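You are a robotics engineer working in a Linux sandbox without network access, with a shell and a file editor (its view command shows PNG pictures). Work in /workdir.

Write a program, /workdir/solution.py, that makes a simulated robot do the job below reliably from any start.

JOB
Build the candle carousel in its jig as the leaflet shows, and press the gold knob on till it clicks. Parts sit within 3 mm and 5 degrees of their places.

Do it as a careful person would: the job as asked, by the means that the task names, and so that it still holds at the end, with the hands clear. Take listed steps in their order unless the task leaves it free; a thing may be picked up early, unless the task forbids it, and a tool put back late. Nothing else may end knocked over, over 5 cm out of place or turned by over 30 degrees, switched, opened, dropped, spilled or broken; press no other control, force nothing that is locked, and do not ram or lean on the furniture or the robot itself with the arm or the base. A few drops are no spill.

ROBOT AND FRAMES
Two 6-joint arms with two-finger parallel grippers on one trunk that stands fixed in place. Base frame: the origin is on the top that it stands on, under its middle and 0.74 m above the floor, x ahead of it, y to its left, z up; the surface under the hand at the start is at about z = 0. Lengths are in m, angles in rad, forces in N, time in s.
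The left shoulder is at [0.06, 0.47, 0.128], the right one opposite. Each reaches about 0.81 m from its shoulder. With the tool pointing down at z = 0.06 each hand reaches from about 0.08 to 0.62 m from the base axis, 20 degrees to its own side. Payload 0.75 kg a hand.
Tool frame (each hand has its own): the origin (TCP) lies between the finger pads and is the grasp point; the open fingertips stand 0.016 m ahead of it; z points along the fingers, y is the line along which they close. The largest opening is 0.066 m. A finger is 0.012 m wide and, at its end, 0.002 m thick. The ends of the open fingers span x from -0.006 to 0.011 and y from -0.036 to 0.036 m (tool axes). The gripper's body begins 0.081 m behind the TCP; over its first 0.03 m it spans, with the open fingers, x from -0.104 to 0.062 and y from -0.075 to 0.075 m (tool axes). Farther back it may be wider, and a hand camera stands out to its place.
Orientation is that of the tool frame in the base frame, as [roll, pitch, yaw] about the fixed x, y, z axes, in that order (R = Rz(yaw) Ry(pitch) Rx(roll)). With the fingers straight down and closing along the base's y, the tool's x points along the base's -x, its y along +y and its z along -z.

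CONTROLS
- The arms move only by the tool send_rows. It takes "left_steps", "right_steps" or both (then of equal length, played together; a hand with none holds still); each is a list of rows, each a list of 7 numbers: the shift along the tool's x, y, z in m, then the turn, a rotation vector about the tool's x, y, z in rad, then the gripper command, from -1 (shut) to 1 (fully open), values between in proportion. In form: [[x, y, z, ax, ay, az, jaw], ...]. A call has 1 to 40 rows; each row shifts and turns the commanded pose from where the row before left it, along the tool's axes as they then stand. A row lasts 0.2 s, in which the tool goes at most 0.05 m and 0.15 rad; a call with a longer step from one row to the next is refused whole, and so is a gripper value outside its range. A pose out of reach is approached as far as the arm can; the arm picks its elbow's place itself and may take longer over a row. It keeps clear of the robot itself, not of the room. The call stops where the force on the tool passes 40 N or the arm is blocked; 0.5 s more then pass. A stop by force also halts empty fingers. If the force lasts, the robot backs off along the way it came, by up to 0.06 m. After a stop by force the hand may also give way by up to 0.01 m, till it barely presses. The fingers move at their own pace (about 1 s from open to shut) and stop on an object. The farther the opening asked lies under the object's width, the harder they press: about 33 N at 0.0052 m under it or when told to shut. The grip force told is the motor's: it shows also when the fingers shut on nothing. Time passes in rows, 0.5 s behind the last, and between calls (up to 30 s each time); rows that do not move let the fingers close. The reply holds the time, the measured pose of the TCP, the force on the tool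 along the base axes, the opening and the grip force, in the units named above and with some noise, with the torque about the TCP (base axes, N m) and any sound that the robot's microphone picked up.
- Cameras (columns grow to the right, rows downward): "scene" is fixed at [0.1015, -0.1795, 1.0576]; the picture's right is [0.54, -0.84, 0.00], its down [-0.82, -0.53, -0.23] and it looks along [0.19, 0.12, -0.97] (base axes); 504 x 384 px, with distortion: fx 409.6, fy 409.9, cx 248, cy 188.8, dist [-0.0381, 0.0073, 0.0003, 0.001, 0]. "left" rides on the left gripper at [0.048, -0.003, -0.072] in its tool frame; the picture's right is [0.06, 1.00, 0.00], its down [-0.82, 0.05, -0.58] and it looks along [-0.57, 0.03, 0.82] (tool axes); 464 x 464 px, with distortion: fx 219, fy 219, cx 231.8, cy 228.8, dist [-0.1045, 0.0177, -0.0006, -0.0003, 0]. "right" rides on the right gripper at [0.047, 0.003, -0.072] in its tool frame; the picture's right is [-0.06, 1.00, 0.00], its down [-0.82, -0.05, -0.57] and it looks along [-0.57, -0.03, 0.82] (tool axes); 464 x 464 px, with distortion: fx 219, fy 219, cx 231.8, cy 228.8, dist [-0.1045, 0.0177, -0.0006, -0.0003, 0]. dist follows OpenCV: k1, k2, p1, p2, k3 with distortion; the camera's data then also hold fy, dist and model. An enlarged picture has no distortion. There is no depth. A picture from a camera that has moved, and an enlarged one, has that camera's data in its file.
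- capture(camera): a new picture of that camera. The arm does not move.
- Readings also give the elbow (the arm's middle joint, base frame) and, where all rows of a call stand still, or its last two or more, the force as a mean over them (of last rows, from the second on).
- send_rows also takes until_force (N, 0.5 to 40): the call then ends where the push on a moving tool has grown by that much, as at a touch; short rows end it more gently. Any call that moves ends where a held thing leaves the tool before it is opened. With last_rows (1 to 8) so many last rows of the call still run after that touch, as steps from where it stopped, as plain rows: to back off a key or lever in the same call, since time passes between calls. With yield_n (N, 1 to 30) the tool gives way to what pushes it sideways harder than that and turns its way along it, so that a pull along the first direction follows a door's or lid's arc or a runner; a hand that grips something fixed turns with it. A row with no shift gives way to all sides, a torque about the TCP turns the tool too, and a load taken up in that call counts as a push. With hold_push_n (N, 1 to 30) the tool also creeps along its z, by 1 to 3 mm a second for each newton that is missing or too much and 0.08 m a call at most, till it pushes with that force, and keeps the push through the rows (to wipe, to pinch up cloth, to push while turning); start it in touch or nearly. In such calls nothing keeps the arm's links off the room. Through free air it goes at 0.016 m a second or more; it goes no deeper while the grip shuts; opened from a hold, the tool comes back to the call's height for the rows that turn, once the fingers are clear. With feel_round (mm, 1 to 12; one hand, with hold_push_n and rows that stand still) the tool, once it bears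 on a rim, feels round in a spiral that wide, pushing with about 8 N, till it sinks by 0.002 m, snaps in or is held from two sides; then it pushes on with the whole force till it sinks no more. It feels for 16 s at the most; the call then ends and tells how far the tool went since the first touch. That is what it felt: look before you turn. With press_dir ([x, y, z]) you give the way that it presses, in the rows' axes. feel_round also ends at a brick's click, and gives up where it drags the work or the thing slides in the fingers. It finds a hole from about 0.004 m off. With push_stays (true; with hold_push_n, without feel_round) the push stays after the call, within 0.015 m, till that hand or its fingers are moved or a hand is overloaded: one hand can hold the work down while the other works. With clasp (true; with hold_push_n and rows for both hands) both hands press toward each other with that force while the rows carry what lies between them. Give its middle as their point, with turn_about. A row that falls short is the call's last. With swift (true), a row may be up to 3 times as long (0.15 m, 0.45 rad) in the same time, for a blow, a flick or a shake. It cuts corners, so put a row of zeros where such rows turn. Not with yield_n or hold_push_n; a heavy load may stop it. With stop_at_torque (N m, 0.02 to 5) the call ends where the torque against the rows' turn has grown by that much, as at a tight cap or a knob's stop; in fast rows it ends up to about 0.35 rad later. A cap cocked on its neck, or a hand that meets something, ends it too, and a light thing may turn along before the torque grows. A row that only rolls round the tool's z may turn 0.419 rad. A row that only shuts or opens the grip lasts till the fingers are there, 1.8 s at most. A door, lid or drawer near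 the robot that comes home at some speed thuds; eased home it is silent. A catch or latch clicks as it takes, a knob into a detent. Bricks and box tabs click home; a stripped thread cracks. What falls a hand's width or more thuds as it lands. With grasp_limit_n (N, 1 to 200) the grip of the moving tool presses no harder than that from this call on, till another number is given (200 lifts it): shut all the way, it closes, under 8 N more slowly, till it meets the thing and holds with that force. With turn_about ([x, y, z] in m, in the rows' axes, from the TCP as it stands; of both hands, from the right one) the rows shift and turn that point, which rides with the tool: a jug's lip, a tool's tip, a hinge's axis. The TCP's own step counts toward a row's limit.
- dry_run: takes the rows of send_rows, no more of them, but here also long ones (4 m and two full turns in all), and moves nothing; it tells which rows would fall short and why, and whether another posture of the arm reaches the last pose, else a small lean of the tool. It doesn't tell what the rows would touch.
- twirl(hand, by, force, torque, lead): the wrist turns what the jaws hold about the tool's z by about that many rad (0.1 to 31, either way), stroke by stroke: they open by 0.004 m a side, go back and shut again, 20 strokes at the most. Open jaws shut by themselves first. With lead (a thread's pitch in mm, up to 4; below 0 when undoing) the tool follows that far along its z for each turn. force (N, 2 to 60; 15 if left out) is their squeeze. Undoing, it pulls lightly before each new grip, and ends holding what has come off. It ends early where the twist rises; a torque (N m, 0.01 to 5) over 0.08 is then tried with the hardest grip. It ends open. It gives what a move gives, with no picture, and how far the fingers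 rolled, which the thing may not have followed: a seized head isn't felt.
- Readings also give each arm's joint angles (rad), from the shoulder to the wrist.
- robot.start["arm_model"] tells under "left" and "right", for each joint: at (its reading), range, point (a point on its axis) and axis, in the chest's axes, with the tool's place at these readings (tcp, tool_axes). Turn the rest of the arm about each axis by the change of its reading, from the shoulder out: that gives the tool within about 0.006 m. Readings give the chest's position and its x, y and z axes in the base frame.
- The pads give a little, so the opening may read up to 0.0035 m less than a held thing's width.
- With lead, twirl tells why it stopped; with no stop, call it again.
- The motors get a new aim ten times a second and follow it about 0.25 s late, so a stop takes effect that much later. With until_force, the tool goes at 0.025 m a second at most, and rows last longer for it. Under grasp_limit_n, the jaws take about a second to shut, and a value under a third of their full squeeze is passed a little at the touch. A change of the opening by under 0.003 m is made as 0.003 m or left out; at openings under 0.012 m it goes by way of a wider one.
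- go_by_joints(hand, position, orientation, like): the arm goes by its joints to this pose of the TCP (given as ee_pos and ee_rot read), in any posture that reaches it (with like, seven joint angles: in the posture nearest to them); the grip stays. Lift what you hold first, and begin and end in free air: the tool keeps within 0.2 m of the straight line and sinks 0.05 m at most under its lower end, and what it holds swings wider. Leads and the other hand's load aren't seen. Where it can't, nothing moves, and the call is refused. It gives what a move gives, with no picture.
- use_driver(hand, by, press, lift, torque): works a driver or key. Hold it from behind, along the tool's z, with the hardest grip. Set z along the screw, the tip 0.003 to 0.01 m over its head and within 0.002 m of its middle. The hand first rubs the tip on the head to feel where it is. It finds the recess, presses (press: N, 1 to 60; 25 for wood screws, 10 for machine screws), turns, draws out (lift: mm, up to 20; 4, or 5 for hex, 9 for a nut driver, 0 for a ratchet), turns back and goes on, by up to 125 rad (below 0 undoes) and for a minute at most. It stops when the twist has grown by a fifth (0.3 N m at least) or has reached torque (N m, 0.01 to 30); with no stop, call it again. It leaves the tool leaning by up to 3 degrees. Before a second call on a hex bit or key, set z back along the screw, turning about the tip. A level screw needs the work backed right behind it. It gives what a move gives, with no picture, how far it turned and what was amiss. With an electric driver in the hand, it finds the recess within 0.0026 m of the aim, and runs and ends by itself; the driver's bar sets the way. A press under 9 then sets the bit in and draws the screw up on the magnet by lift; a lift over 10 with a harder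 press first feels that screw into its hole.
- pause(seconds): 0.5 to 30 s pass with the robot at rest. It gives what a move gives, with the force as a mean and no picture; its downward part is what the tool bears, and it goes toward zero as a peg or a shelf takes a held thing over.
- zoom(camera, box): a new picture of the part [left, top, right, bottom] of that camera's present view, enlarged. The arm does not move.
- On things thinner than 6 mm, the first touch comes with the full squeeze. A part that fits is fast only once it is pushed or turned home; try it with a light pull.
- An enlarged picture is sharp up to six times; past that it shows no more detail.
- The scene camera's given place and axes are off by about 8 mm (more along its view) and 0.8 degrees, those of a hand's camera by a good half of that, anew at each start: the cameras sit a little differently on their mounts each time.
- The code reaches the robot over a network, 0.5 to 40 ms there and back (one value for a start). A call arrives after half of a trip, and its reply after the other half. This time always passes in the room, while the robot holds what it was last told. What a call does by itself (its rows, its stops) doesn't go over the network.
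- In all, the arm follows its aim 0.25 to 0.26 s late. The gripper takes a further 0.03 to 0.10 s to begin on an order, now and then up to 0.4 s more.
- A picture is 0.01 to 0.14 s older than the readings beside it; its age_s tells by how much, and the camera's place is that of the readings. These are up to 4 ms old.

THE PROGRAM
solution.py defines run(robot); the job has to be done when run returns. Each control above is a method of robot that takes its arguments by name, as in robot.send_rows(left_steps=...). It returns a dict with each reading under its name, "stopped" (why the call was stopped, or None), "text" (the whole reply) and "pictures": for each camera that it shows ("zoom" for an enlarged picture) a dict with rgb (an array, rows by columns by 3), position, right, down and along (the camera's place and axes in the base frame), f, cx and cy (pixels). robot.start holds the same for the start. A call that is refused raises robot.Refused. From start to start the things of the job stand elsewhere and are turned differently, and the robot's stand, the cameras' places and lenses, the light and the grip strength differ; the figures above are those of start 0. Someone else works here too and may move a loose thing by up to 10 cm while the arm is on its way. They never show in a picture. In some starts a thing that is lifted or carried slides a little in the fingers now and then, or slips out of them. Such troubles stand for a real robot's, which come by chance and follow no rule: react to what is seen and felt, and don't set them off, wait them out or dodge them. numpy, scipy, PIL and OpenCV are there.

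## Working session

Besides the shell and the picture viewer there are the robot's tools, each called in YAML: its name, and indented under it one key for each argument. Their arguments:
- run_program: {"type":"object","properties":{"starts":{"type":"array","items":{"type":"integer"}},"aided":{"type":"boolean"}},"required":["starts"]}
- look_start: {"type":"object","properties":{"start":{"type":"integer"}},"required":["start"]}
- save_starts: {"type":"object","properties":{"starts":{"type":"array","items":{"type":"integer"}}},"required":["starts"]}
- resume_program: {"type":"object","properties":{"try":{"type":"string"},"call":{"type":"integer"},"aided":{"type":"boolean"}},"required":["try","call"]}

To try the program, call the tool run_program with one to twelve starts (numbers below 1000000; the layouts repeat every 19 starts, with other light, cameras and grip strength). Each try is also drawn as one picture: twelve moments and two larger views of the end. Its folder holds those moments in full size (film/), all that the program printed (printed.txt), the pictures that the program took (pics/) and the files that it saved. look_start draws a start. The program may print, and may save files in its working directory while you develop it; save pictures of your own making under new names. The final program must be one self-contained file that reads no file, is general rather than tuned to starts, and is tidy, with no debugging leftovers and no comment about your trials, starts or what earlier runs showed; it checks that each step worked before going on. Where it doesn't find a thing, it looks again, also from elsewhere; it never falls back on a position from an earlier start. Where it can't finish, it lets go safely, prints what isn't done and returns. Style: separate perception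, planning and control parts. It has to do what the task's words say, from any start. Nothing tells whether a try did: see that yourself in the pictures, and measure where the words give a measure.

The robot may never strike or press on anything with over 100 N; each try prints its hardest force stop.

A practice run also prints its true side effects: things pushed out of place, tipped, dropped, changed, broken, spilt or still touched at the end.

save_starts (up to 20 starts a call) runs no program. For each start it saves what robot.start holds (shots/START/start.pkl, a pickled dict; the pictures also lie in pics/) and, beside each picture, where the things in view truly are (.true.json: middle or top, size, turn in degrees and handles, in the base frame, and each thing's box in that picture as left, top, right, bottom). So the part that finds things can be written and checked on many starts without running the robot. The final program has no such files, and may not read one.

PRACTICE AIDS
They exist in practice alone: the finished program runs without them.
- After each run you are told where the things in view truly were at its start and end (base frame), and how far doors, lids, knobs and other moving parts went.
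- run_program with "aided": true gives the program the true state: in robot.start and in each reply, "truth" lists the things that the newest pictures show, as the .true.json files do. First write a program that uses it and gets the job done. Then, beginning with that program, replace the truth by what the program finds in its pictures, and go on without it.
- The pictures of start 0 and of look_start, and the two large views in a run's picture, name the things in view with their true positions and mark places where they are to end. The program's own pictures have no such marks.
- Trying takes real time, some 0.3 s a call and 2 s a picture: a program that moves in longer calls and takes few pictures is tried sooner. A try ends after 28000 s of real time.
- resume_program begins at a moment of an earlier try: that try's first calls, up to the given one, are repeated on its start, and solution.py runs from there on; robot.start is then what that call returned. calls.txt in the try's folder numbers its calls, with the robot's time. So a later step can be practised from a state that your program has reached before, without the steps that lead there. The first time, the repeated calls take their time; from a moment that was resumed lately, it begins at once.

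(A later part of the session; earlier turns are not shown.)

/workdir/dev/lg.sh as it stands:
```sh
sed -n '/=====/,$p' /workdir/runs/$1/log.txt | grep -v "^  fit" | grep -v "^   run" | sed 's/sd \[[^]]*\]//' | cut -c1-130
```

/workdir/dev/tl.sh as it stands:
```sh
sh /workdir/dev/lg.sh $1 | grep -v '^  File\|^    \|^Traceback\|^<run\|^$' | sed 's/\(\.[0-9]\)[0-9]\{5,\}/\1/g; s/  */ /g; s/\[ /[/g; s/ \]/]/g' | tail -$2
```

```bash
cd /workdir; ls runs/ | tail -9; for s in 2 11 15; do echo "== $s"; grep -a "TEXT" runs/023_start$s/log.txt | cut -c1-400; sh dev/tl.sh 023_start$s 32; done; free -m
```

```text
022_start36
023_start0
023_start11
023_start12
023_start15
023_start18
023_start2
023_start7
023_start9
== 2
TEXT send_rows {'right_grasp_force', 'stopped', 'right_grip_width', 'left_grasp_force', 'left_torque', 'left_elbow', 'right_elbow', 't', 'left_ft_force', 'right_ee_rot', 'left_ee_rot', 'chest axes', 'right_torque', 'right_ee_pos', 'left_ee_pos', 'right_ft_force', 'left_grip_width', 'chest position', 'left_joint angles', "left joints allow a turn about the tool's z of", 'truth', 'pictures', 'right_
TEXT send_rows {"right joints allow a turn about the tool's z of"} ["right joints allow a turn about the tool's z of: [2.094, -3.84]"] None None
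TEXT capture {'taken'} [] None None
TEXT zoom {'1.91 times; it has an f, cx and cy of its own'} ['1.91 times; it has an f, cx and cy of its own'] None None
TEXT zoom {'1.50 times; it has an f, cx and cy of its own'} [] None None
TEXT zoom {'1.82 times; it has an f, cx and cy of its own'} [] None None
TEXT zoom {'2.74 times; it has an f, cx and cy of its own'} [] None None
TEXT zoom {'2.23 times; it has an f, cx and cy of its own'} [] None None
TEXT zoom {'2.06 times; it has an f, cx and cy of its own'} [] None None
TEXT zoom {'2.14 times; it has an f, cx and cy of its own'} [] None None
TEXT zoom {'2.11 times; it has an f, cx and cy of its own'} [] None None
TEXT zoom {'2.51 times; it has an f, cx and cy of its own'} [] None None
TEXT zoom {'2.15 times; it has an f, cx and cy of its own'} [] None None
TEXT zoom {'1.96 times; it has an f, cx and cy of its own'} [] None None
TEXT zoom {'2.22 times; it has an f, cx and cy of its own'} [] None None
TEXT zoom {'3.58 times; it has an f, cx and cy of its own'} [] None None
TEXT zoom {'2.31 times; it has an f, cx and cy of its own'} [] None None
TEXT zoom {'2.65 times; it has an f, cx and cy of its own'} [] None None
TEXT zoom {'2.25 times; it has an f, cx and cy of its own'} [] None None
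TEXT zoom {'2.02 times; it has an f, cx and cy of its own'} [] None None
TEXT zoom {'1.89 times; it has an f, cx and cy of its own'} [] None None
TEXT zoom {'3.62 times; it has an f, cx and cy of its own'} [] None None
TEXT zoom {'2.98 times; it has an f, cx and cy of its own'} [] None None
TEXT zoom {'3.19 times; it has an f, cx and cy of its own'} [] None None
TEXT zoom {'3.37 times; it has an f, cx and cy of its own'} [] None None
TEXT zoom {'3.59 times; it has an f, cx and cy of its own'} [] None None
TEXT zoom {'3.77 times; it has an f, cx and cy of its own'} [] None None
TEXT zoom {'3.91 times; it has an f, cx and cy of its own'} [] None None
TEXT zoom {'3.07 times; it has an f, cx and cy of its own'} [] None None
TEXT zoom {'3.30 times; it has an f, cx and cy of its own'} [] None None
TEXT zoom {'3.51 times; it has an f, cx and cy of its own'} [] None None
TEXT zoom {'3.68 times; it has an f, cx and cy of its own'} [] None None
TEXT zoom {'3.85 times; it has an f, cx and cy of its own'} [] None None
TEXT zoom {'4.04 times; it has an f, cx and cy of its own'} [] None None
TEXT zoom {'3.18 times; it has an f, cx and cy of its own'} [] None None
TEXT zoom {'3.39 times; it has an f, cx and cy of its own'} [] None None
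TEXT zoom {'3.60 times; it has an f, cx and cy of its own'} [] None None
TEXT zoom {'3.78 times; it has an f, cx and cy of its own'} [] None None
TEXT zoom {'3.97 times; it has an f, cx and cy of its own'} [] None None
TEXT zoom {'4.17 times; it has an f, cx and cy of its own'} [] None None
TEXT zoom {'1.75 times; it has an f, cx and cy of its own'} [] None None
TEXT zoom {'2.03 times; it has an f, cx and cy of its own'} [] None None
TEXT zoom {'1.76 times; it has an f, cx and cy of its own'} [] None None
TEXT zoom {'3.86 times; it has an f, cx and cy of its own'} [] None None
TEXT zoom {'3.38 times; it has an f, cx and cy of its own'} [] None None
TEXT send_rows {'left_mean force', 'right_mean force'} ['left_mean force: [4.27, -4.38, -0.55]', 'right_mean force: [1.48, 0.24, 0.68]'] None None
TEXT zoom {'2.52 times; it has an f, cx and cy of its own'} [] None None
TEXT zoom {'1.21 times; it has an f, cx and cy of its own'} [] None None
TEXT zoom {'1.15 times; it has an f, cx and cy of its own'} [] None None
TEXT zoom {'0.98 times; it has an f, cx and cy of its own'} [] None None
TEXT zoom {'2.49 times; it has an f, cx and cy of its own'} [] None None
TEXT zoom {'5.59 times; it has an f, cx and cy of its own'} [] None None
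TEXT zoom {'1.94 times; it has an f, cx and cy of its own'} [] None None
TEXT zoom {'2.50 times; it has an f, cx and cy of its own'} [] None None
TEXT zoom {'5.76 times; it has an f, cx and cy of its own'} [] None None
TEXT zoom {'2.20 times; it has an f, cx and cy of its own'} [] None None
TEXT zoom {'5.68 times; it has an f, cx and cy of its own'} [] None None
TEXT zoom {'2.24 times; it has an f, cx and cy of its own'} [] None None
TEXT zoom {'5.72 times; it has an f, cx and cy of its own'} [] None None
TEXT zoom {'2.32 times; it has an f, cx and cy of its own'} [] None None
TEXT zoom {'3.09 times; it has an f, cx and cy of its own'} [] None None
TEXT zoom {'2.30 times; it has an f, cx and cy of its own'} [] None None
TEXT zoom {'2.67 times; it has an f, cx and cy of its own'} [] None None
TEXT zoom {'2.91 times; it has an f, cx and cy of its own'} [] None None
TEXT zoom {'2.44 times; it has an f, cx and cy of its own'} [] None None
TEXT zoom {'2.40 times; it has an f, cx and cy of its own'} [] None None
TEXT zoom {'2.43 times; it has an f, cx and cy of its own'} [] None None
TEXT zoom {'5.67 times; it has an f, cx and cy of its own'} [] None None
TEXT zoom {'5.69 times; it has an f, cx and cy of its own'} [] None None
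TEXT zoom {'5.65 times; it has an f, cx and cy of its own'} [] None None
TEXT zoom {'5.66 times; it has an f, cx and cy of its own'} [] None None
TEXT zoom {'2.39 times; it has an f, cx and cy of its own'} [] None None
TEXT zoom {'5.62 times; it has an f, cx and cy of its own'} [] None None
TEXT zoom {'5.74 times; it has an f, cx and cy of its own'} [] None None
TEXT zoom {'3.43 times; it has an f, cx and cy of its own'} [] None None
TEXT zoom {'3.08 times; it has an f, cx and cy of its own'} [] None None
TEXT zoom {'3.44 times; it has an f, cx and cy of its own'} [] None None
TEXT zoom {'3.04 times; it has an f, cx and cy of its own'} [] None None
TEXT zoom {'2.94 times; it has an f, cx and cy of its own'} [] None None
TEXT zoom {'3.01 times; it has an f, cx and cy of its own'} [] None None
TEXT zoom {'5.79 times; it has an f, cx and cy of its own'} [] None None
TEXT zoom {'2.97 times; it has an f, cx and cy of its own'} [] None None
TEXT zoom {'5.75 times; it has an f, cx and cy of its own'} [] None None
TEXT zoom {'5.73 times; it has an f, cx and cy of its own'} [] None None
TEXT zoom {'5.63 times; it has an f, cx and cy of its own'} [] None None
TEXT zoom {'4.00 times; it has an f, cx and cy of its own'} [] None None
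TEXT zoom {'2.59 times; it has an f, cx and cy of its own'} [] None None
TEXT zoom {'2.89 times; it has an f, cx and cy of its own'} [] None None
TEXT zoom {'2.27 times; it has an f, cx and cy of its own'} [] None None
TEXT zoom {'2.28 times; it has an f, cx and cy of its own'} [] None None
TEXT zoom {'5.47 times; it has an f, cx and cy of its own'} [] None None
TEXT zoom {'5.52 times; it has an f, cx and cy of its own'} [] None None
TEXT zoom {'2.29 times; it has an f, cx and cy of its own'} [] None None
TEXT zoom {'5.36 times; it has an f, cx and cy of its own'} [] None None
TEXT zoom {'2.34 times; it has an f, cx and cy of its own'} [] None None
TEXT zoom {'5.40 times; it has an f, cx and cy of its own'} [] None None
TEXT zoom {'5.45 times; it has an f, cx and cy of its own'} [] None None
TEXT zoom {'2.33 times; it has an f, cx and cy of its own'} [] None None
TEXT zoom {'5.34 times; it has an f, cx and cy of its own'} [] None None
TEXT zoom {'5.51 times; it has an f, cx and cy of its own'} [] None None
TEXT zoom {'5.33 times; it has an f, cx and cy of its own'} [] None None
TEXT zoom {'5.53 times; it has an f, cx and cy of its own'} [] None None
TEXT zoom {'5.41 times; it has an f, cx and cy of its own'} [] None None
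TEXT zoom {'5.49 times; it has an f, cx and cy of its own'} [] None None
TEXT zoom {'5.50 times; it has an f, cx and cy of its own'} [] None None
TEXT zoom {'3.27 times; it has an f, cx and cy of its own'} [] None None
TEXT zoom {'3.31 times; it has an f, cx and cy of its own'} [] None None
TEXT zoom {'2.90 times; it has an f, cx and cy of its own'} [] None None
TEXT zoom {'4.13 times; it has an f, cx and cy of its own'} [] None None
TEXT zoom {'4.10 times; it has an f, cx and cy of its own'} [] None None
TEXT zoom {'5.56 times; it has an f, cx and cy of its own'} [] None None
TEXT zoom {'5.02 times; it has an f, cx and cy of its own'} [] None None
TEXT zoom {'4.09 times; it has an f, cx and cy of its own'} [] None None
TEXT zoom {'5.39 times; it has an f, cx and cy of its own'} [] None None
TEXT zoom {'4.93 times; it has an f, cx and cy of its own'} [] None None
TEXT zoom {'4.12 times; it has an f, cx and cy of its own'} [] None None
TEXT zoom {'4.91 times; it has an f, cx and cy of its own'} [] None None
TEXT zoom {'5.26 times; it has an f, cx and cy of its own'} [] None None
TEXT zoom {'4.86 times; it has an f, cx and cy of its own'} [] None None
TEXT zoom {'5.19 times; it has an f, cx and cy of its own'} [] None None
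TEXT zoom {'4.76 times; it has an f, cx and cy of its own'} [] None None
TEXT zoom {'5.28 times; it has an f, cx and cy of its own'} [] None None
TEXT zoom {'5.24 times; it has an f, cx and cy of its own'} [] None None
TEXT zoom {'4.80 times; it has an f, cx and cy of its own'} [] None None
TEXT zoom {'3.87 times; it has an f, cx and cy of its own'} [] None None
TEXT zoom {'3.83 times; it has an f, cx and cy of its own'} [] None None
TEXT zoom {'5.42 times; it has an f, cx and cy of its own'} [] None None
TEXT zoom {'5.10 times; it has an f, cx and cy of its own'} [] None None
TEXT zoom {'3.80 times; it has an f, cx and cy of its own'} [] None None
TEXT zoom {'5.08 times; it has an f, cx and cy of its own'} [] None None
TEXT zoom {'5.18 times; it has an f, cx and cy of its own'} [] None None
TEXT zoom {'5.06 times; it has an f, cx and cy of its own'} [] None None
TEXT zoom {'5.04 times; it has an f, cx and cy of its own'} [] None None
TEXT zoom {'5.01 times; it has an f, cx and cy of its own'} [] None None
TEXT zoom {'4.95 times; it has an f, cx and cy of its own'} [] None None
TEXT zoom {'4.97 times; it has an f, cx and cy of its own'} [] None None
TEXT zoom {'4.94 times; it has an f, cx and cy of its own'} [] None None
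TEXT zoom {'3.12 times; it has an f, cx and cy of its own'} [] None None
TEXT zoom {'3.28 times; it has an f, cx and cy of its own'} [] None None
TEXT zoom {'3.82 times; it has an f, cx and cy of its own'} [] None None
TEXT zoom {'3.75 times; it has an f, cx and cy of its own'} [] None None
TEXT zoom {'5.00 times; it has an f, cx and cy of its own'} [] None None
TEXT zoom {'5.46 times; it has an f, cx and cy of its own'} [] None None
TEXT zoom {'5.48 times; it has an f, cx and cy of its own'} [] None None
TEXT zoom {'5.03 times; it has an f, cx and cy of its own'} [] None None
TEXT zoom {'4.92 times; it has an f, cx and cy of its own'} [] None None
TEXT zoom {'3.33 times; it has an f, cx and cy of its own'} [] None None
TEXT zoom {'3.92 times; it has an f, cx and cy of its own'} [] None None
TEXT zoom {'3.88 times; it has an f, cx and cy of its own'} [] None None
TEXT zoom {'3.93 times; it has an f, cx and cy of its own'} [] None None
TEXT zoom {'5.60 times; it has an f, cx and cy of its own'} [] None None
TEXT zoom {'5.58 times; it has an f, cx and cy of its own'} [] None None
TEXT zoom {'3.96 times; it has an f, cx and cy of its own'} [] None None
TEXT zoom {'5.61 times; it has an f, cx and cy of its own'} [] None None
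TEXT zoom {'1.41 times; it has an f, cx and cy of its own'} [] None None
TEXT zoom {'1.44 times; it has an f, cx and cy of its own'} [] None None
TEXT zoom {'1.24 times; it has an f, cx and cy of its own'} [] None None
TEXT zoom {'2.82 times; it has an f, cx and cy of its own'} [] None None
TEXT zoom {'3.36 times; it has an f, cx and cy of its own'} [] None None
TEXT zoom {'2.84 times; it has an f, cx and cy of its own'} [] None None
TEXT zoom {'3.29 times; it has an f, cx and cy of its own'} [] None None
TEXT zoom {'5.25 times; it has an f, cx and cy of its own'} [] None None
TEXT zoom {'3.26 times; it has an f, cx and cy of its own'} [] None None
TEXT zoom {'5.21 times; it has an f, cx and cy of its own'} [] None None
TEXT zoom {'5.17 times; it has an f, cx and cy of its own'} [] None None
TEXT zoom {'3.25 times; it has an f, cx and cy of its own'} [] None None
TEXT zoom {'3.66 times; it has an f, cx and cy of its own'} [] None None
TEXT zoom {'1.26 times; it has an f, cx and cy of its own'} [] None None
TEXT zoom {'1.28 times; it has an f, cx and cy of its own'} [] None None
TEXT zoom {'1.04 times; it has an f, cx and cy of its own'} [] None None
TEXT zoom {'2.64 times; it has an f, cx and cy of its own'} [] None None
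TEXT zoom {'2.88 times; it has an f, cx and cy of its own'} [] None None
TEXT zoom {'5.09 times; it has an f, cx and cy of its own'} [] None None
TEXT zoom {'5.07 times; it has an f, cx and cy of its own'} [] None None
TEXT zoom {'2.63 times; it has an f, cx and cy of its own'} [] None None
TEXT zoom {'2.62 times; it has an f, cx and cy of its own'} [] None None
TEXT zoom {'2.60 times; it has an f, cx and cy of its own'} [] None None
TEXT zoom {'2.81 times; it has an f, cx and cy of its own'} [] None None
TEXT zoom {'2.76 times; it has an f, cx and cy of its own'} [] None None
TEXT zoom {'3.50 times; it has an f, cx and cy of its own'} [] None None
TEXT zoom {'1.10 times; it has an f, cx and cy of its own'} [] None None
TEXT zoom {'0.87 times; it has an f, cx and cy of its own'} [] None None
TEXT zoom {'2.09 times; it has an f, cx and cy of its own'} [] None None
TEXT zoom {'0.85 times; it has an f, cx and cy of its own'} [] None None
TEXT zoom {'2.07 times; it has an f, cx and cy of its own'} [] None None
TEXT zoom {'3.56 times; it has an f, cx and cy of its own'} [] None None
TEXT zoom {'4.78 times; it has an f, cx and cy of its own'} [] None None
TEXT zoom {'2.04 times; it has an f, cx and cy of its own'} [] None None
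TEXT zoom {'4.81 times; it has an f, cx and cy of its own'} [] None None
TEXT zoom {'3.53 times; it has an f, cx and cy of its own'} [] None None
TEXT zoom {'3.79 times; it has an f, cx and cy of its own'} [] None None
TEXT zoom {'2.05 times; it has an f, cx and cy of its own'} [] None None
TEXT zoom {'3.32 times; it has an f, cx and cy of its own'} [] None None
TEXT zoom {'4.60 times; it has an f, cx and cy of its own'} [] None None
TEXT zoom {'4.65 times; it has an f, cx and cy of its own'} [] None None
TEXT zoom {'4.53 times; it has an f, cx and cy of its own'} [] None None
TEXT zoom {'3.81 times; it has an f, cx and cy of its own'} [] None None
< truncated lines 209-534 >
...d cy of its own'} [] None None
TEXT zoom {'2.77 times; it has an f, cx and cy of its own'} [] None None
TEXT zoom {'2.86 times; it has an f, cx and cy of its own'} [] None None
TEXT zoom {'2.92 times; it has an f, cx and cy of its own'} [] None None
TEXT zoom {'2.62 times; it has an f, cx and cy of its own'} [] None None
TEXT zoom {'2.72 times; it has an f, cx and cy of its own'} [] None None
TEXT zoom {'2.82 times; it has an f, cx and cy of its own'} [] None None
TEXT zoom {'2.90 times; it has an f, cx and cy of its own'} [] None None
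TEXT zoom {'2.97 times; it has an f, cx and cy of its own'} [] None None
TEXT zoom {'3.03 times; it has an f, cx and cy of its own'} [] None None
TEXT zoom {'2.73 times; it has an f, cx and cy of its own'} [] None None
TEXT zoom {'2.84 times; it has an f, cx and cy of its own'} [] None None
TEXT zoom {'2.93 times; it has an f, cx and cy of its own'} [] None None
TEXT zoom {'3.01 times; it has an f, cx and cy of its own'} [] None None
TEXT zoom {'3.09 times; it has an f, cx and cy of its own'} [] None None
TEXT zoom {'3.16 times; it has an f, cx and cy of its own'} [] None None
TEXT zoom {'1.69 times; it has an f, cx and cy of its own'} [] None None
TEXT zoom {'2.01 times; it has an f, cx and cy of its own'} [] None None
TEXT zoom {'2.08 times; it has an f, cx and cy of its own'} [] None None
TEXT zoom {'1.84 times; it has an f, cx and cy of its own'} [] None None
TEXT zoom {'3.58 times; it has an f, cx and cy of its own'} [] None None
TEXT zoom {'3.74 times; it has an f, cx and cy of its own'} [] None None
TEXT zoom {'3.21 times; it has an f, cx and cy of its own'} [] None None
TEXT send_rows {'left_mean force', 'right_mean force'} ['left_mean force: [0.33, -0.13, 0.14]', 'right_mean force: [0.76, 1.01, -0.2]'] None None
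TEXT zoom {'2.47 times; it has an f, cx and cy of its own'} [] None None
TEXT zoom {'3.60 times; it has an f, cx and cy of its own'} [] None None
TEXT zoom {'0.96 times; it has an f, cx and cy of its own'} [] None None
TEXT zoom {'0.93 times; it has an f, cx and cy of its own'} [] None None
TEXT zoom {'0.85 times; it has an f, cx and cy of its own'} [] None None
TEXT zoom {'1.83 times; it has an f, cx and cy of its own'} [] None None
TEXT zoom {'1.81 times; it has an f, cx and cy of its own'} [] None None
TEXT zoom {'5.66 times; it has an f, cx and cy of its own'} [] None None
TEXT zoom {'2.05 times; it has an f, cx and cy of its own'} [] None None
TEXT zoom {'5.65 times; it has an f, cx and cy of its own'} [] None None
TEXT zoom {'2.34 times; it has an f, cx and cy of its own'} [] None None
TEXT zoom {'5.72 times; it has an f, cx and cy of its own'} [] None None
TEXT zoom {'2.38 times; it has an f, cx and cy of its own'} [] None None
TEXT zoom {'5.71 times; it has an f, cx and cy of its own'} [] None None
TEXT zoom {'2.46 times; it has an f, cx and cy of its own'} [] None None
TEXT zoom {'2.43 times; it has an f, cx and cy of its own'} [] None None
TEXT zoom {'5.64 times; it has an f, cx and cy of its own'} [] None None
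TEXT zoom {'2.56 times; it has an f, cx and cy of its own'} [] None None
TEXT zoom {'2.26 times; it has an f, cx and cy of its own'} [] None None
TEXT zoom {'2.28 times; it has an f, cx and cy of its own'} [] None None
TEXT zoom {'5.38 times; it has an f, cx and cy of its own'} [] None None
TEXT zoom {'5.55 times; it has an f, cx and cy of its own'} [] None None
TEXT zoom {'5.34 times; it has an f, cx and cy of its own'} [] None None
TEXT zoom {'5.44 times; it has an f, cx and cy of its own'} [] None None
TEXT zoom {'2.29 times; it has an f, cx and cy of its own'} [] None None
TEXT zoom {'5.36 times; it has an f, cx and cy of its own'} [] None None
TEXT zoom {'5.42 times; it has an f, cx and cy of its own'} [] None None
TEXT zoom {'2.30 times; it has an f, cx and cy of its own'} [] None None
TEXT zoom {'5.45 times; it has an f, cx and cy of its own'} [] None None
TEXT zoom {'2.27 times; it has an f, cx and cy of its own'} [] None None
TEXT zoom {'5.37 times; it has an f, cx and cy of its own'} [] None None
TEXT zoom {'5.31 times; it has an f, cx and cy of its own'} [] None None
TEXT zoom {'5.40 times; it has an f, cx and cy of its own'} [] None None
TEXT zoom {'5.29 times; it has an f, cx and cy of its own'} [] None None
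TEXT zoom {'5.39 times; it has an f, cx and cy of its own'} [] None None
TEXT zoom {'5.24 times; it has an f, cx and cy of its own'} [] None None
TEXT zoom {'5.47 times; it has an f, cx and cy of its own'} [] None None
TEXT zoom {'2.76 times; it has an f, cx and cy of its own'} [] None None
TEXT zoom {'2.17 times; it has an f, cx and cy of its own'} [] None None
TEXT zoom {'2.20 times; it has an f, cx and cy of its own'} [] None None
TEXT zoom {'5.49 times; it has an f, cx and cy of its own'} [] None None
TEXT zoom {'5.13 times; it has an f, cx and cy of its own'} [] None None
TEXT zoom {'5.11 times; it has an f, cx and cy of its own'} [] None None
TEXT zoom {'3.13 times; it has an f, cx and cy of its own'} [] None None
TEXT zoom {'5.12 times; it has an f, cx and cy of its own'} [] None None
TEXT zoom {'2.31 times; it has an f, cx and cy of its own'} [] None None
TEXT zoom {'5.48 times; it has an f, cx and cy of its own'} [] None None
TEXT zoom {'5.52 times; it has an f, cx and cy of its own'} [] None None
TEXT zoom {'2.21 times; it has an f, cx and cy of its own'} [] None None
TEXT zoom {'5.35 times; it has an f, cx and cy of its own'} [] None None
TEXT zoom {'3.17 times; it has an f, cx and cy of its own'} [] None None
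TEXT zoom {'2.68 times; it has an f, cx and cy of its own'} [] None None
TEXT zoom {'2.95 times; it has an f, cx and cy of its own'} [] None None
TEXT zoom {'5.54 times; it has an f, cx and cy of its own'} [] None None
TEXT zoom {'5.33 times; it has an f, cx and cy of its own'} [] None None
TEXT zoom {'2.81 times; it has an f, cx and cy of its own'} [] None None
TEXT zoom {'5.30 times; it has an f, cx and cy of its own'} [] None None
TEXT zoom {'5.51 times; it has an f, cx and cy of its own'} [] None None
TEXT zoom {'5.26 times; it has an f, cx and cy of its own'} [] None None
TEXT zoom {'2.83 times; it has an f, cx and cy of its own'} [] None None
TEXT zoom {'5.20 times; it has an f, cx and cy of its own'} [] None None
TEXT zoom {'3.96 times; it has an f, cx and cy of its own'} [] None None
TEXT zoom {'2.51 times; it has an f, cx and cy of its own'} [] None None
TEXT zoom {'2.64 times; it has an f, cx and cy of its own'} [] None None
TEXT zoom {'2.37 times; it has an f, cx and cy of its own'} [] None None
TEXT zoom {'2.99 times; it has an f, cx and cy of its own'} [] None None
TEXT zoom {'2.89 times; it has an f, cx and cy of its own'} [] None None
TEXT zoom {'5.62 times; it has an f, cx and cy of its own'} [] None None
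TEXT zoom {'5.41 times; it has an f, cx and cy of its own'} [] None None
TEXT zoom {'5.27 times; it has an f, cx and cy of its own'} [] None None
TEXT zoom {'4.05 times; it has an f, cx and cy of its own'} [] None None
TEXT zoom {'5.63 times; it has an f, cx and cy of its own'} [] None None
TEXT zoom {'5.73 times; it has an f, cx and cy of its own'} [] None None
TEXT zoom {'2.78 times; it has an f, cx and cy of its own'} [] None None
TEXT zoom {'5.58 times; it has an f, cx and cy of its own'} [] None None
TEXT zoom {'5.69 times; it has an f, cx and cy of its own'} [] None None
TEXT zoom {'5.59 times; it has an f, cx and cy of its own'} [] None None
TEXT zoom {'5.60 times; it has an f, cx and cy of its own'} [] None None
TEXT zoom {'5.61 times; it has an f, cx and cy of its own'} [] None None
TEXT zoom {'5.68 times; it has an f, cx and cy of its own'} [] None None
TEXT zoom {'2.48 times; it has an f, cx and cy of its own'} [] None None
TEXT zoom {'2.91 times; it has an f, cx and cy of its own'} [] None None
TEXT zoom {'5.46 times; it has an f, cx and cy of its own'} [] None None
TEXT zoom {'4.02 times; it has an f, cx and cy of its own'} [] None None
TEXT zoom {'1.22 times; it has an f, cx and cy of its own'} [] None None
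TEXT zoom {'1.03 times; it has an f, cx and cy of its own'} [] None None
TEXT zoom {'2.57 times; it has an f, cx and cy of its own'} [] None None
TEXT zoom {'5.32 times; it has an f, cx and cy of its own'} [] None None
TEXT zoom {'2.75 times; it has an f, cx and cy of its own'} [] None None
TEXT zoom {'5.28 times; it has an f, cx and cy of its own'} [] None None
TEXT zoom {'3.39 times; it has an f, cx and cy of its own'} [] None None
TEXT zoom {'1.39 times; it has an f, cx and cy of its own'} [] None None
TEXT zoom {'1.41 times; it has an f, cx and cy of its own'} [] None None
TEXT zoom {'1.19 times; it has an f, cx and cy of its own'} [] None None
TEXT zoom {'2.54 times; it has an f, cx and cy of its own'} [] None None
TEXT zoom {'5.01 times; it has an f, cx and cy of its own'} [] None None
TEXT zoom {'2.94 times; it has an f, cx and cy of its own'} [] None None
TEXT zoom {'5.03 times; it has an f, cx and cy of its own'} [] None None
TEXT zoom {'2.39 times; it has an f, cx and cy of its own'} [] None None
TEXT zoom {'5.09 times; it has an f, cx and cy of its own'} [] None None
TEXT zoom {'4.95 times; it has an f, cx and cy of its own'} [] None None
TEXT zoom {'4.87 times; it has an f, cx and cy of its own'} [] None None
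TEXT zoom {'2.32 times; it has an f, cx and cy of its own'} [] None None
TEXT zoom {'4.80 times; it has an f, cx and cy of its own'} [] None None
TEXT zoom {'1.24 times; it has an f, cx and cy of its own'} [] None None
TEXT zoom {'1.00 times; it has an f, cx and cy of its own'} [] None None
TEXT zoom {'4.18 times; it has an f, cx and cy of its own'} [] None None
TEXT zoom {'1.64 times; it has an f, cx and cy of its own'} [] None None
TEXT zoom {'3.40 times; it has an f, cx and cy of its own'} [] None None
TEXT zoom {'5.16 times; it has an f, cx and cy of its own'} [] None None
TEXT zoom {'1.08 times; it has an f, cx and cy of its own'} [] None None
TEXT zoom {'1.02 times; it has an f, cx and cy of its own'} [] None None
TEXT zoom {'0.87 times; it has an f, cx and cy of its own'} [] None None
TEXT zoom {'3.75 times; it has an f, cx and cy of its own'} [] None None
TEXT zoom {'3.76 times; it has an f, cx and cy of its own'} [] None None
TEXT zoom {'2.96 times; it has an f, cx and cy of its own'} [] None None
TEXT zoom {'4.78 times; it has an f, cx and cy of its own'} [] None None
TEXT zoom {'5.81 times; it has an f, cx and cy of its own'} [] None None
TEXT zoom {'4.74 times; it has an f, cx and cy of its own'} [] None None
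TEXT zoom {'3.79 times; it has an f, cx and cy of its own'} [] None None
TEXT zoom {'2.88 times; it has an f, cx and cy of its own'} [] None None
TEXT zoom {'4.70 times; it has an f, cx and cy of its own'} [] None None
TEXT zoom {'5.78 times; it has an f, cx and cy of its own'} [] None None
TEXT zoom {'2.79 times; it has an f, cx and cy of its own'} [] None None
TEXT zoom {'4.57 times; it has an f, cx and cy of its own'} [] None None
TEXT zoom {'4.58 times; it has an f, cx and cy of its own'} [] None None
TEXT zoom {'4.50 times; it has an f, cx and cy of its own'} [] None None
TEXT zoom {'4.49 times; it has an f, cx and cy of its own'} [] None None
TEXT zoom {'4.44 times; it has an f, cx and cy of its own'} [] None None
TEXT zoom {'4.46 times; it has an f, cx and cy of its own'} [] None None
TEXT zoom {'4.40 times; it has an f, cx and cy of its own'} [] None None
TEXT zoom {'4.77 times; it has an f, cx and cy of its own'} [] None None
TEXT zoom {'1.28 times; it has an f, cx and cy of its own'} [] None None
TEXT zoom {'1.12 times; it has an f, cx and cy of its own'} [] None None
TEXT zoom {'0.89 times; it has an f, cx and cy of its own'} [] None None
TEXT zoom {'1.60 times; it has an f, cx and cy of its own'} [] None None
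TEXT zoom {'4.51 times; it has an f, cx and cy of its own'} [] None None
TEXT zoom {'1.62 times; it has an f, cx and cy of its own'} [] None None
TEXT zoom {'4.42 times; it has an f, cx and cy of its own'} [] None None
TEXT zoom {'1.61 times; it has an f, cx and cy of its own'} [] None None
TEXT zoom {'4.38 times; it has an f, cx and cy of its own'} [] None None
TEXT zoom {'4.32 times; it has an f, cx and cy of its own'} [] None None
TEXT zoom {'1.63 times; it has an f, cx and cy of its own'} [] None None
TEXT zoom {'3.94 times; it has an f, cx and cy of its own'} [] None None
TEXT zoom {'3.95 times; it has an f, cx and cy of its own'} [] None None
TEXT zoom {'3.29 times; it has an f, cx and cy of its own'} [] None None
TEXT zoom {'3.55 times; it has an f, cx and cy of its own'} [] None None
TEXT zoom {'4.94 times; it has an f, cx and cy of its own'} [] None None
TEXT zoom {'4.54 times; it has an f, cx and cy of its own'} [] None None
TEXT zoom {'4.53 times; it has an f, cx and cy of its own'} [] None None
TEXT zoom {'4.41 times; it has an f, cx and cy of its own'} [] None None
TEXT send_rows {'heard'} ['heard: snap'] None None
TEXT zoom {'3.43 times; it has an f, cx and cy of its own'} [] None None
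TEXT zoom {'4.33 times; it has an f, cx and cy of its own'} [] None None
TEXT zoom {'4.94 times; it has an f, cx and cy of its own'} [] None None
watch [-1.7 1.48 40.06] lean [-1.16 -2.04] [2.25 40.06] 0.59 [2.0, 1.2, 1.1] 0.0188
TEXT zoom {'4.54 times; it has an f, cx and cy of its own'} [] None None
watch [0.17 0.94 13.85] lean [0.38 0.86] [0.95 13.85] 0.67 [0.2, 0.2, 2.3] 0.0188
TEXT zoom {'4.53 times; it has an f, cx and cy of its own'} [] None None
watch [0.63 -0.15 13.29] lean [0.02 -0.05] [0.65 13.29] 0.68 [-0.1, 0.7, 1.9] 0.0188
enter 10.0
TEXT zoom {'4.41 times; it has an f, cx and cy of its own'} [] None None
watch [0.98 -0.14 5.24] lean [0.13 -0.03] [0.99 5.24] 0.66 [0.3, -0.3, 2.1] 0.0188
press 5.9 [-0.2 -0.9 7.8] [1.48 -0.39 1.31]
press 9.0 [2.6 1.5 10.9] [0.6 -0.8 1.33]
press 10.9 [1.5 -0.7 12.8] [-0.14 -0.58 1.63]
press 11.5 [0.3 -1.2 13.4] [-0.35 -0.37 1.63]
TEXT send_rows {'heard'} ['heard: snap'] None None
press 12.9 [-0.1 -1.3 14.8] [-0.37 -0.26 0.5]
press 15.7 [-0.7 -2.3 17.7] [-0.03 0.02 0.41]
press 18.8 [1. -0.9 20.7] [-0.03 0.02 0.41]
press 19.4 [0.5 -0.2 21.3] [-0.36 -0.16 0.18]
press 19.7 [0.5 0.5 21.6] [-1.15 -0.57 -1.65]
press 19.1 [1. 0.2 21.] [-0.88 -0.66 -5.15]
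press 22.0 [0.4 -0.7 23.9] [-0.55 -0.98 -5.66]
press 24.8 [-1.2 -2. 26.7] [-0.26 -1.07 -5.56]
press 26.0 [-2.6 -1.9 27.9] [-0.27 -0.87 -5.56]
press 28.6 [-0.5 -1.8 30.5] [-0.06 -0.77 -5.56]
press 28.5 [-3.4 -3.9 30.4] [-0.19 -0.56 -5.68]
press 33.2 [-3.8 -3.8 35.1] [0.23 -0.27 -5.76]
slid [-0.37 -1.14 4.23 -4.27 1.41 0.06] 0.4 0.1
watch [0.57 -0.02 0.26] lean [0.49 0.33] [0.57 0.26] 0.64 [-3.8, -3.8, 35.1] 0.0186
TEXT zoom {'3.43 times; it has an f, cx and cy of its own'} [] None None
TEXT zoom {'4.33 times; it has an f, cx and cy of its own'} [] None None
watch [0.13 0.42 0.51] lean [0.24 -0.09] [0.44 0.51] 0.70 [0.5, 1.5, -2.4] 0.0416
DONE
               total        used        free      shared  buff/cache   available
Mem:            3984         433        2637          13        1169        3551
Swap:              0           0           0
```

```bash
cd /workdir; for s in 0 18; do echo "== $s"; sh dev/tl.sh 023_start$s 40; tail -5 runs/023_start$s/printed.txt; done; for s in 7 9 12; do ls runs/023_start$s; tail -3 runs/023_start$s/log.txt; done; du -sh runs/023*
```

```text
== 0
TEXT zoom {'1.81 times; it has an f, cx and cy of its own'} [] None None
TEXT zoom {'3.69 times; it has an f, cx and cy of its own'} [] None None
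watch [0.05 -0.24 -0.05] lean [-0.04 -0.13] [0.5 0.11] 0.97 [5.1, -8.9, 1.6] 0.0482
===== fan right 35.0 34.7 Seat 1232.3
TEXT zoom {'1.26 times; it has an f, cx and cy of its own'} [] None None
TEXT zoom {'1.25 times; it has an f, cx and cy of its own'} [] None None
TEXT zoom {'1.08 times; it has an f, cx and cy of its own'} [] None None
reached [1.03 0.03 0.88 -0.07 -0.03 -0.15]
gripped fan right 0.03
TEXT zoom {'2.07 times; it has an f, cx and cy of its own'} [] None None
slid [-1.13 3.38 -3.41 7.12 2.37 0.05] 0.2 0.1
TEXT zoom {'3.70 times; it has an f, cx and cy of its own'} [] None None
watch [-0.64 -0.14 59.68] lean [0.52 1.56] [0.65 59.68] 0.41 [-0.2, 0.0, 0.8] 0.03
TEXT zoom {'3.59 times; it has an f, cx and cy of its own'} [] None None
watch [0.49 -2.65 40.4] lean [0.59 1.52] [2.7 40.4] 0.48 [0.0, -0.4, 1.4] 0.03
TEXT zoom {'1.89 times; it has an f, cx and cy of its own'} [] None None
TEXT zoom {'3.55 times; it has an f, cx and cy of its own'} [] None None
watch [0.42 -0.64 39.5] lean [-0.05 0.09] [0.77 39.5] 0.47 [0.5, 1.2, 2.2] 0.03
enter 36.0
TEXT zoom {'1.88 times; it has an f, cx and cy of its own'} [] None None
TEXT zoom {'3.50 times; it has an f, cx and cy of its own'} [] None None
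watch [0.19 1.06 32.88] lean [-0.18 -0.68] [1.08 32.88] 0.46 [1.3, 0.6, 5.1] 0.03
TEXT zoom {'3.39 times; it has an f, cx and cy of its own'} [] None None
slid [0.68 2.7 3.75 5.82 -1.45 0.17] 0.1 0.1
watch [-1.19 6.42 32.58] lean [-4.25 -10.84] [6.53 32.58] 0.35 [-1.3, -0.7, 20.9] 0.03
watch [1.29 4.68 51.04] lean [-0.36 3.16] [4.85 51.04] 0.44 [3.3, 2.1, 12.6] 0.03
watch [1.17 3.94 50.76] lean [-0.2 -0.52] [4.11 50.76] 0.47 [3.4, 0.7, 12.4] 0.03
watch [0.8 6.76 49.33] lean [-0.4 -0.45] [6.8 49.33] 0.49 [2.4, 0.8, 12.8] 0.03
TEXT zoom {'3.56 times; it has an f, cx and cy of its own'} [] None None
watch [1.2 4.56 48.51] lean [0.28 1.63] [4.72 48.51] 0.67 [1.7, 0.8, 10.2] 0.03
watch [1.27 1.13 47.19] lean [0.03 -0.02] [1.7 47.19] 0.62 [1.6, 0.7, 8.8] 0.03
enter 36.0
TEXT zoom {'1.91 times; it has an f, cx and cy of its own'} [] None None
TEXT zoom {'3.52 times; it has an f, cx and cy of its own'} [] None None
watch [0.04 3.22 41.99] lean [-0.61 -1.66] [3.22 41.99] 0.62 [1.4, 1.2, 10.8] 0.03
watch [-0.18 0.41 38.12] lean [1.77 4.58] [0.45 38.12] 0.78 [0.6, -0.2, 1.1] 0.03
enter 36.0
TEXT zoom {'3.45 times; it has an f, cx and cy of its own'} [] None None
watch [0.04 0.1 24.05] lean [1.59 4.1] [0.11 24.05] 0.73 [3.1, 2.7, 0.4] 0.03
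!!!!! the fan doesn't go in
== 18
watch [-0.35 0.94 22.43] lean [0.25 0.24] [1.07 22.72] 0.90 [5.6, -9.0, 1.2] 0.0254
TEXT zoom {'3.95 times; it has an f, cx and cy of its own'} [] None None
watch [-0.83 0.38 22.26] lean [0.19 -0.04] [0.95 22.3] 0.88 [6.1, -10.0, 1.5] 0.0254
TEXT zoom {'4.40 times; it has an f, cx and cy of its own'} [] None None
TEXT zoom {'4.04 times; it has an f, cx and cy of its own'} [] None None
TEXT zoom {'3.99 times; it has an f, cx and cy of its own'} [] None None
watch [-0.07 0.06 22.5] lean [-0.12 -0.04] [0.21 22.55] 0.87 [6.1, -9.9, 2.1] 0.0254
enter 20.0
TEXT zoom {'3.57 times; it has an f, cx and cy of its own'} [] None None
TEXT zoom {'3.91 times; it has an f, cx and cy of its own'} [] None None
TEXT zoom {'3.89 times; it has an f, cx and cy of its own'} [] None None
watch [-0.07 0.18 16.69] lean [-0.27 0.14] [0.26 16.85] 0.90 [4.1, -9.0, 1.5] 0.0254
watch [0.08 0.76 15.46] lean [-0.48 0.47] [0.91 16.03] 0.91 [3.6, -6.7, 1.2] 0.0254
enter 12.0
TEXT zoom {'3.53 times; it has an f, cx and cy of its own'} [] None None
TEXT zoom {'3.86 times; it has an f, cx and cy of its own'} [] None None
TEXT zoom {'3.79 times; it has an f, cx and cy of its own'} [] None None
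watch [0.33 0.68 8.84] lean [-0.41 3.04] [1.3 12.56] 0.90 [4.4, -7.1, 3.1] 0.0254
TEXT zoom {'3.50 times; it has an f, cx and cy of its own'} [] None None
TEXT zoom {'3.88 times; it has an f, cx and cy of its own'} [] None None
TEXT zoom {'3.83 times; it has an f, cx and cy of its own'} [] None None
watch [0.83 0.18 11.35] lean [0.11 -0.68] [1. 12.18] 0.90 [5.0, -10.5, 1.6] 0.0254
enter 12.0
TEXT zoom {'3.49 times; it has an f, cx and cy of its own'} [] None None
TEXT zoom {'3.78 times; it has an f, cx and cy of its own'} [] None None
watch [-0.37 0.23 5.86] lean [-0.02 -0.46] [0.65 6.42] 0.90 [6.1, -9.5, 2.2] 0.0254
TEXT zoom {'4.38 times; it has an f, cx and cy of its own'} [] None None
TEXT zoom {'3.40 times; it has an f, cx and cy of its own'} [] None None
watch [-0.11 0.31 0.29] lean [-0.29 -0.25] [0.54 0.59] 0.89 [5.1, -10.6, 2.1] 0.0254
TEXT zoom {'1.68 times; it has an f, cx and cy of its own'} [] None None
TEXT zoom {'3.66 times; it has an f, cx and cy of its own'} [] None None
watch [-0.15 -0.32 0.01] lean [0.01 -0.07] [0.51 0.1] 0.94 [5.2, -7.4, 0.8] 0.0484
===== fan right 35.0 34.7 Seat 897.9
TEXT zoom {'1.22 times; it has an f, cx and cy of its own'} [] None None
TEXT zoom {'1.05 times; it has an f, cx and cy of its own'} [] None None
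reached [0.31 -1.01 -0.26 -0.01 -0.15 -0.19]
gripped fan right 0.0306
TEXT send_rows {'stopped in row 9 (right hand)'} ['stopped in row 9 (right hand): the held thing left the tool; the commanded pose
!!!!! the right arm was stopped: stopped in row 9 (right hand): the held thing left the tool; the commanded pose is now the measur
x()]), 8 * MM)
fit001.jpg
fit002.jpg
fit003.jpg
fit004.jpg
fit005.jpg
fit006.jpg
fit007.jpg
fit008.jpg
fit009.jpg
fit010.jpg
fit011.jpg
fit012.jpg
fit013.jpg
fit014.jpg
fit015.jpg
fit016.jpg
fit017.jpg
fit018.jpg
fit019.jpg
fit020.jpg
fit021.jpg
fit022.jpg
fit023.jpg
fit024.jpg
fit025.jpg
fit026.jpg
fit027.jpg
fit028.jpg
fit029.jpg
fit030.jpg
fit031.jpg
fit032.jpg
fit033.jpg
fit034.jpg
fit035.jpg
fit036.jpg
fit037.jpg
fit038.jpg
fit039.jpg
fit040.jpg
fit041.jpg
fit042.jpg
fit043.jpg
fit044.jpg
fit045.jpg
fit046.jpg
fit047.jpg
fit048.jpg
fit049.jpg
fit050.jpg
fit051.jpg
fit052.jpg
fit053.jpg
fit054.jpg
fit055.jpg
fit056.jpg
fit057.jpg
fit058.jpg
fit059.jpg
fit060.jpg
fit061.jpg
fit062.jpg
fit063.jpg
fit064.jpg
fit065.jpg
fit066.jpg
fit067.jpg
fit068.jpg
fit069.jpg
fit070.jpg
fit071.jpg
fit072.jpg
fit073.jpg
fit074.jpg
fit075.jpg
fit076.jpg
fit077.jpg
fit078.jpg
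fit079.jpg
fit080.jpg
fit081.jpg
fit082.jpg
fit083.jpg
fit084.jpg
fit085.jpg
fit086.jpg
fit087.jpg
fit088.jpg
fit089.jpg
fit090.jpg
fit091.jpg
fit092.jpg
fit093.jpg
fit094.jpg
fit095.jpg
fit096.jpg
fit097.jpg
fit098.jpg
fit099.jpg
fit100.jpg
fit101.jpg
fit102.jpg
fit103.jpg
fit104.jpg
fit105.jpg
fit106.jpg
fit107.jpg
fit108.jpg
fit109.jpg
fit110.jpg
fit111.jpg
fit112.jpg
fit113.jpg
fit114.jpg
fit115.jpg
fit116.jpg
fit117.jpg
fit118.jpg
fit119.jpg
fit120.jpg
fit121.jpg
fit122.jpg
fit123.jpg
fit124.jpg
fit125.jpg
fit126.jpg
fit127.jpg
fit128.jpg
fit129.jpg
fit130.jpg
fit131.jpg
fit132.jpg
fit133.jpg
fit134.jpg
fit135.jpg
fit136.jpg
fit137.jpg
fit138.jpg
fit139.jpg
fit140.jpg
fit141.jpg
fit142.jpg
fit143.jpg
fit144.jpg
fit145.jpg
fit146.jpg
fit147.jpg
fit148.jpg
fit149.jpg
fit150.jpg
fit151.jpg
fit152.jpg
fit153.jpg
fit154.jpg
fit155.jpg
fit156.jpg
fit157.jpg
log.txt
pics
printed.txt
solution.py
survey.pkl
watch [-0.23 -1.39 15.41] lean [-0.1  -0.24] [ 1.64 15.71] 0.84 [5.2, -7.4, 1.5] 0.0254
  fit 157 observe: bar 0.84 [ 0.19 -0.17 -0.21 -0.07 -0.19  0.25]; lens 0.84 [-0.14 -1.13  0.1  -0.15 -0.16  0.03]; lens 0.80 [ 0.5  -0.25  0.27  0.05 -0.07 -0.03]; turntable 0.71 [-0.36  0.    0.54  0.05 -0.44  4.67]; pillar 0.75 [ 0.13  0.06  0.1  -0.15 -0.02  0.  ]; pillar 0.70 [ 0.26  0.08  0.22 -0.03  0.15  0.  ]; base 0.92
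watch [ 0.66  0.56 20.42] lean [-0.22  0.4 ] [ 0.98 20.92] 0.84 [4.8, -5.8, 8.2] 0.0254
fit001.jpg
fit002.jpg
fit003.jpg
fit004.jpg
fit005.jpg
fit006.jpg
fit007.jpg
fit008.jpg
fit009.jpg
fit010.jpg
fit011.jpg
fit012.jpg
fit013.jpg
fit014.jpg
fit015.jpg
fit016.jpg
fit017.jpg
fit018.jpg
fit019.jpg
fit020.jpg
fit021.jpg
fit022.jpg
fit023.jpg
fit024.jpg
fit025.jpg
fit026.jpg
fit027.jpg
fit028.jpg
fit029.jpg
fit030.jpg
fit031.jpg
fit032.jpg
fit033.jpg
fit034.jpg
fit035.jpg
fit036.jpg
fit037.jpg
fit038.jpg
fit039.jpg
fit040.jpg
fit041.jpg
fit042.jpg
fit043.jpg
fit044.jpg
fit045.jpg
fit046.jpg
fit047.jpg
fit048.jpg
fit049.jpg
fit050.jpg
fit051.jpg
fit052.jpg
fit053.jpg
fit054.jpg
fit055.jpg
fit056.jpg
fit057.jpg
fit058.jpg
fit059.jpg
fit060.jpg
fit061.jpg
fit062.jpg
fit063.jpg
fit064.jpg
fit065.jpg
fit066.jpg
fit067.jpg
fit068.jpg
fit069.jpg
fit070.jpg
fit071.jpg
fit072.jpg
fit073.jpg
fit074.jpg
fit075.jpg
fit076.jpg
fit077.jpg
fit078.jpg
fit079.jpg
fit080.jpg
fit081.jpg
fit082.jpg
fit083.jpg
fit084.jpg
fit085.jpg
fit086.jpg
fit087.jpg
fit088.jpg
fit089.jpg
fit090.jpg
fit091.jpg
fit092.jpg
fit093.jpg
fit094.jpg
fit095.jpg
fit096.jpg
fit097.jpg
fit098.jpg
fit099.jpg
fit100.jpg
fit101.jpg
fit102.jpg
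fit103.jpg
fit104.jpg
fit105.jpg
fit106.jpg
fit107.jpg
fit108.jpg
fit109.jpg
fit110.jpg
fit111.jpg
fit112.jpg
fit113.jpg
fit114.jpg
fit115.jpg
fit116.jpg
fit117.jpg
fit118.jpg
fit119.jpg
fit120.jpg
fit121.jpg
fit122.jpg
fit123.jpg
fit124.jpg
fit125.jpg
fit126.jpg
fit127.jpg
fit128.jpg
fit129.jpg
fit130.jpg
fit131.jpg
fit132.jpg
fit133.jpg
fit134.jpg
fit135.jpg
fit136.jpg
fit137.jpg
fit138.jpg
fit139.jpg
fit140.jpg
fit141.jpg
fit142.jpg
fit143.jpg
fit144.jpg
fit145.jpg
fit146.jpg
fit147.jpg
fit148.jpg
fit149.jpg
fit150.jpg
fit151.jpg
fit152.jpg
fit153.jpg
fit154.jpg
fit155.jpg
fit156.jpg
fit157.jpg
fit158.jpg
fit159.jpg
log.txt
pics
printed.txt
solution.py
survey.pkl
TEXT zoom {'3.54 times; it has an f, cx and cy of its own'} [] None None
  fit 159 observe: bar 0.95 [-0.38 -0.15  0.04  0.03 -0.11  0.19]; lens 0.93 [-0.59 -0.3   0.27  0.05 -0.09  0.06]; lens 0.91 [-0.62 -0.2  -0.44 -0.06 -0.16  0.03]; turntable 0.80 [ 0.23  0.14  0.43 -0.09 -0.01 -0.12]; pillar 0.86 [ 0.26 -0.03  0.52 -0.09  0.15 -0.  ]; pillar 0.88 [ 0.2  -0.09  0.48 -0.06  0.04  0.  ]; base 0.95
watch [ 0.09 -0.62  1.01] lean [-0.62  0.79] [0.72 1.99] 0.95 [2.0, -3.1, 3.1] 0.0255
fit001.jpg
fit002.jpg
fit003.jpg
fit004.jpg
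fit005.jpg
fit006.jpg
fit007.jpg
fit008.jpg
fit009.jpg
fit010.jpg
fit011.jpg
fit012.jpg
fit013.jpg
fit014.jpg
fit015.jpg
fit016.jpg
fit017.jpg
fit018.jpg
fit019.jpg
fit020.jpg
fit021.jpg
fit022.jpg
fit023.jpg
fit024.jpg
fit025.jpg
fit026.jpg
fit027.jpg
fit028.jpg
fit029.jpg
fit030.jpg
fit031.jpg
fit032.jpg
fit033.jpg
fit034.jpg
fit035.jpg
fit036.jpg
fit037.jpg
fit038.jpg
fit039.jpg
fit040.jpg
fit041.jpg
fit042.jpg
fit043.jpg
fit044.jpg
fit045.jpg
fit046.jpg
fit047.jpg
fit048.jpg
fit049.jpg
fit050.jpg
fit051.jpg
fit052.jpg
fit053.jpg
fit054.jpg
fit055.jpg
fit056.jpg
fit057.jpg
fit058.jpg
fit059.jpg
fit060.jpg
fit061.jpg
fit062.jpg
fit063.jpg
fit064.jpg
fit065.jpg
fit066.jpg
fit067.jpg
fit068.jpg
fit069.jpg
fit070.jpg
fit071.jpg
fit072.jpg
fit073.jpg
fit074.jpg
fit075.jpg
fit076.jpg
fit077.jpg
fit078.jpg
fit079.jpg
fit080.jpg
fit081.jpg
fit082.jpg
fit083.jpg
fit084.jpg
fit085.jpg
fit086.jpg
fit087.jpg
fit088.jpg
fit089.jpg
fit090.jpg
fit091.jpg
fit092.jpg
fit093.jpg
fit094.jpg
fit095.jpg
fit096.jpg
fit097.jpg
fit098.jpg
fit099.jpg
fit100.jpg
fit101.jpg
fit102.jpg
fit103.jpg
fit104.jpg
fit105.jpg
fit106.jpg
fit107.jpg
fit108.jpg
fit109.jpg
fit110.jpg
fit111.jpg
fit112.jpg
fit113.jpg
fit114.jpg
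fit115.jpg
fit116.jpg
fit117.jpg
fit118.jpg
fit119.jpg
fit120.jpg
fit121.jpg
fit122.jpg
fit123.jpg
fit124.jpg
fit125.jpg
fit126.jpg
fit127.jpg
fit128.jpg
fit129.jpg
fit130.jpg
fit131.jpg
fit132.jpg
fit133.jpg
fit134.jpg
fit135.jpg
fit136.jpg
fit137.jpg
fit138.jpg
fit139.jpg
fit140.jpg
fit141.jpg
fit142.jpg
fit143.jpg
fit144.jpg
fit145.jpg
fit146.jpg
fit147.jpg
fit148.jpg
fit149.jpg
fit150.jpg
fit151.jpg
fit152.jpg
fit153.jpg
log.txt
pics
printed.txt
solution.py
survey.pkl
watch [-1.56 -1.97 15.89] lean [-0.26  0.15] [ 3.13 16.07] 0.85 [-0.3, 0.6, -2.4] 0.0257
  fit 153 observe: bar 0.87 [-1.23  0.62 -2.02  0.1   1.45 -0.06]; lens 0.88 [ 0.9  -1.57 -1.42  0.36  0.49 -0.42]; lens 0.76 [-0.32  1.95  3.26 -0.42  0.17 -0.04]; turntable 0.80 [-0.17 -0.02  0.58  0.05 -0.11 -0.41]; pillar 0.23 [-0.01  0.02  0.04  0.01 -0.04  0.  ]; pillar 0.40 [-0.08 -0.03  0.23  0.04 -0.06 -0.  ]; base 0.94
watch [-0.27 -0.57 18.94] lean [-0.1  0.5] [ 0.75 19.56] 0.87 [4.1, -6.5, 3.8] 0.0257
698M	runs/023_start0
622M	runs/023_start11
235M	runs/023_start12
645M	runs/023_start15
329M	runs/023_start18
602M	runs/023_start2
209M	runs/023_start7
230M	runs/023_start9
```

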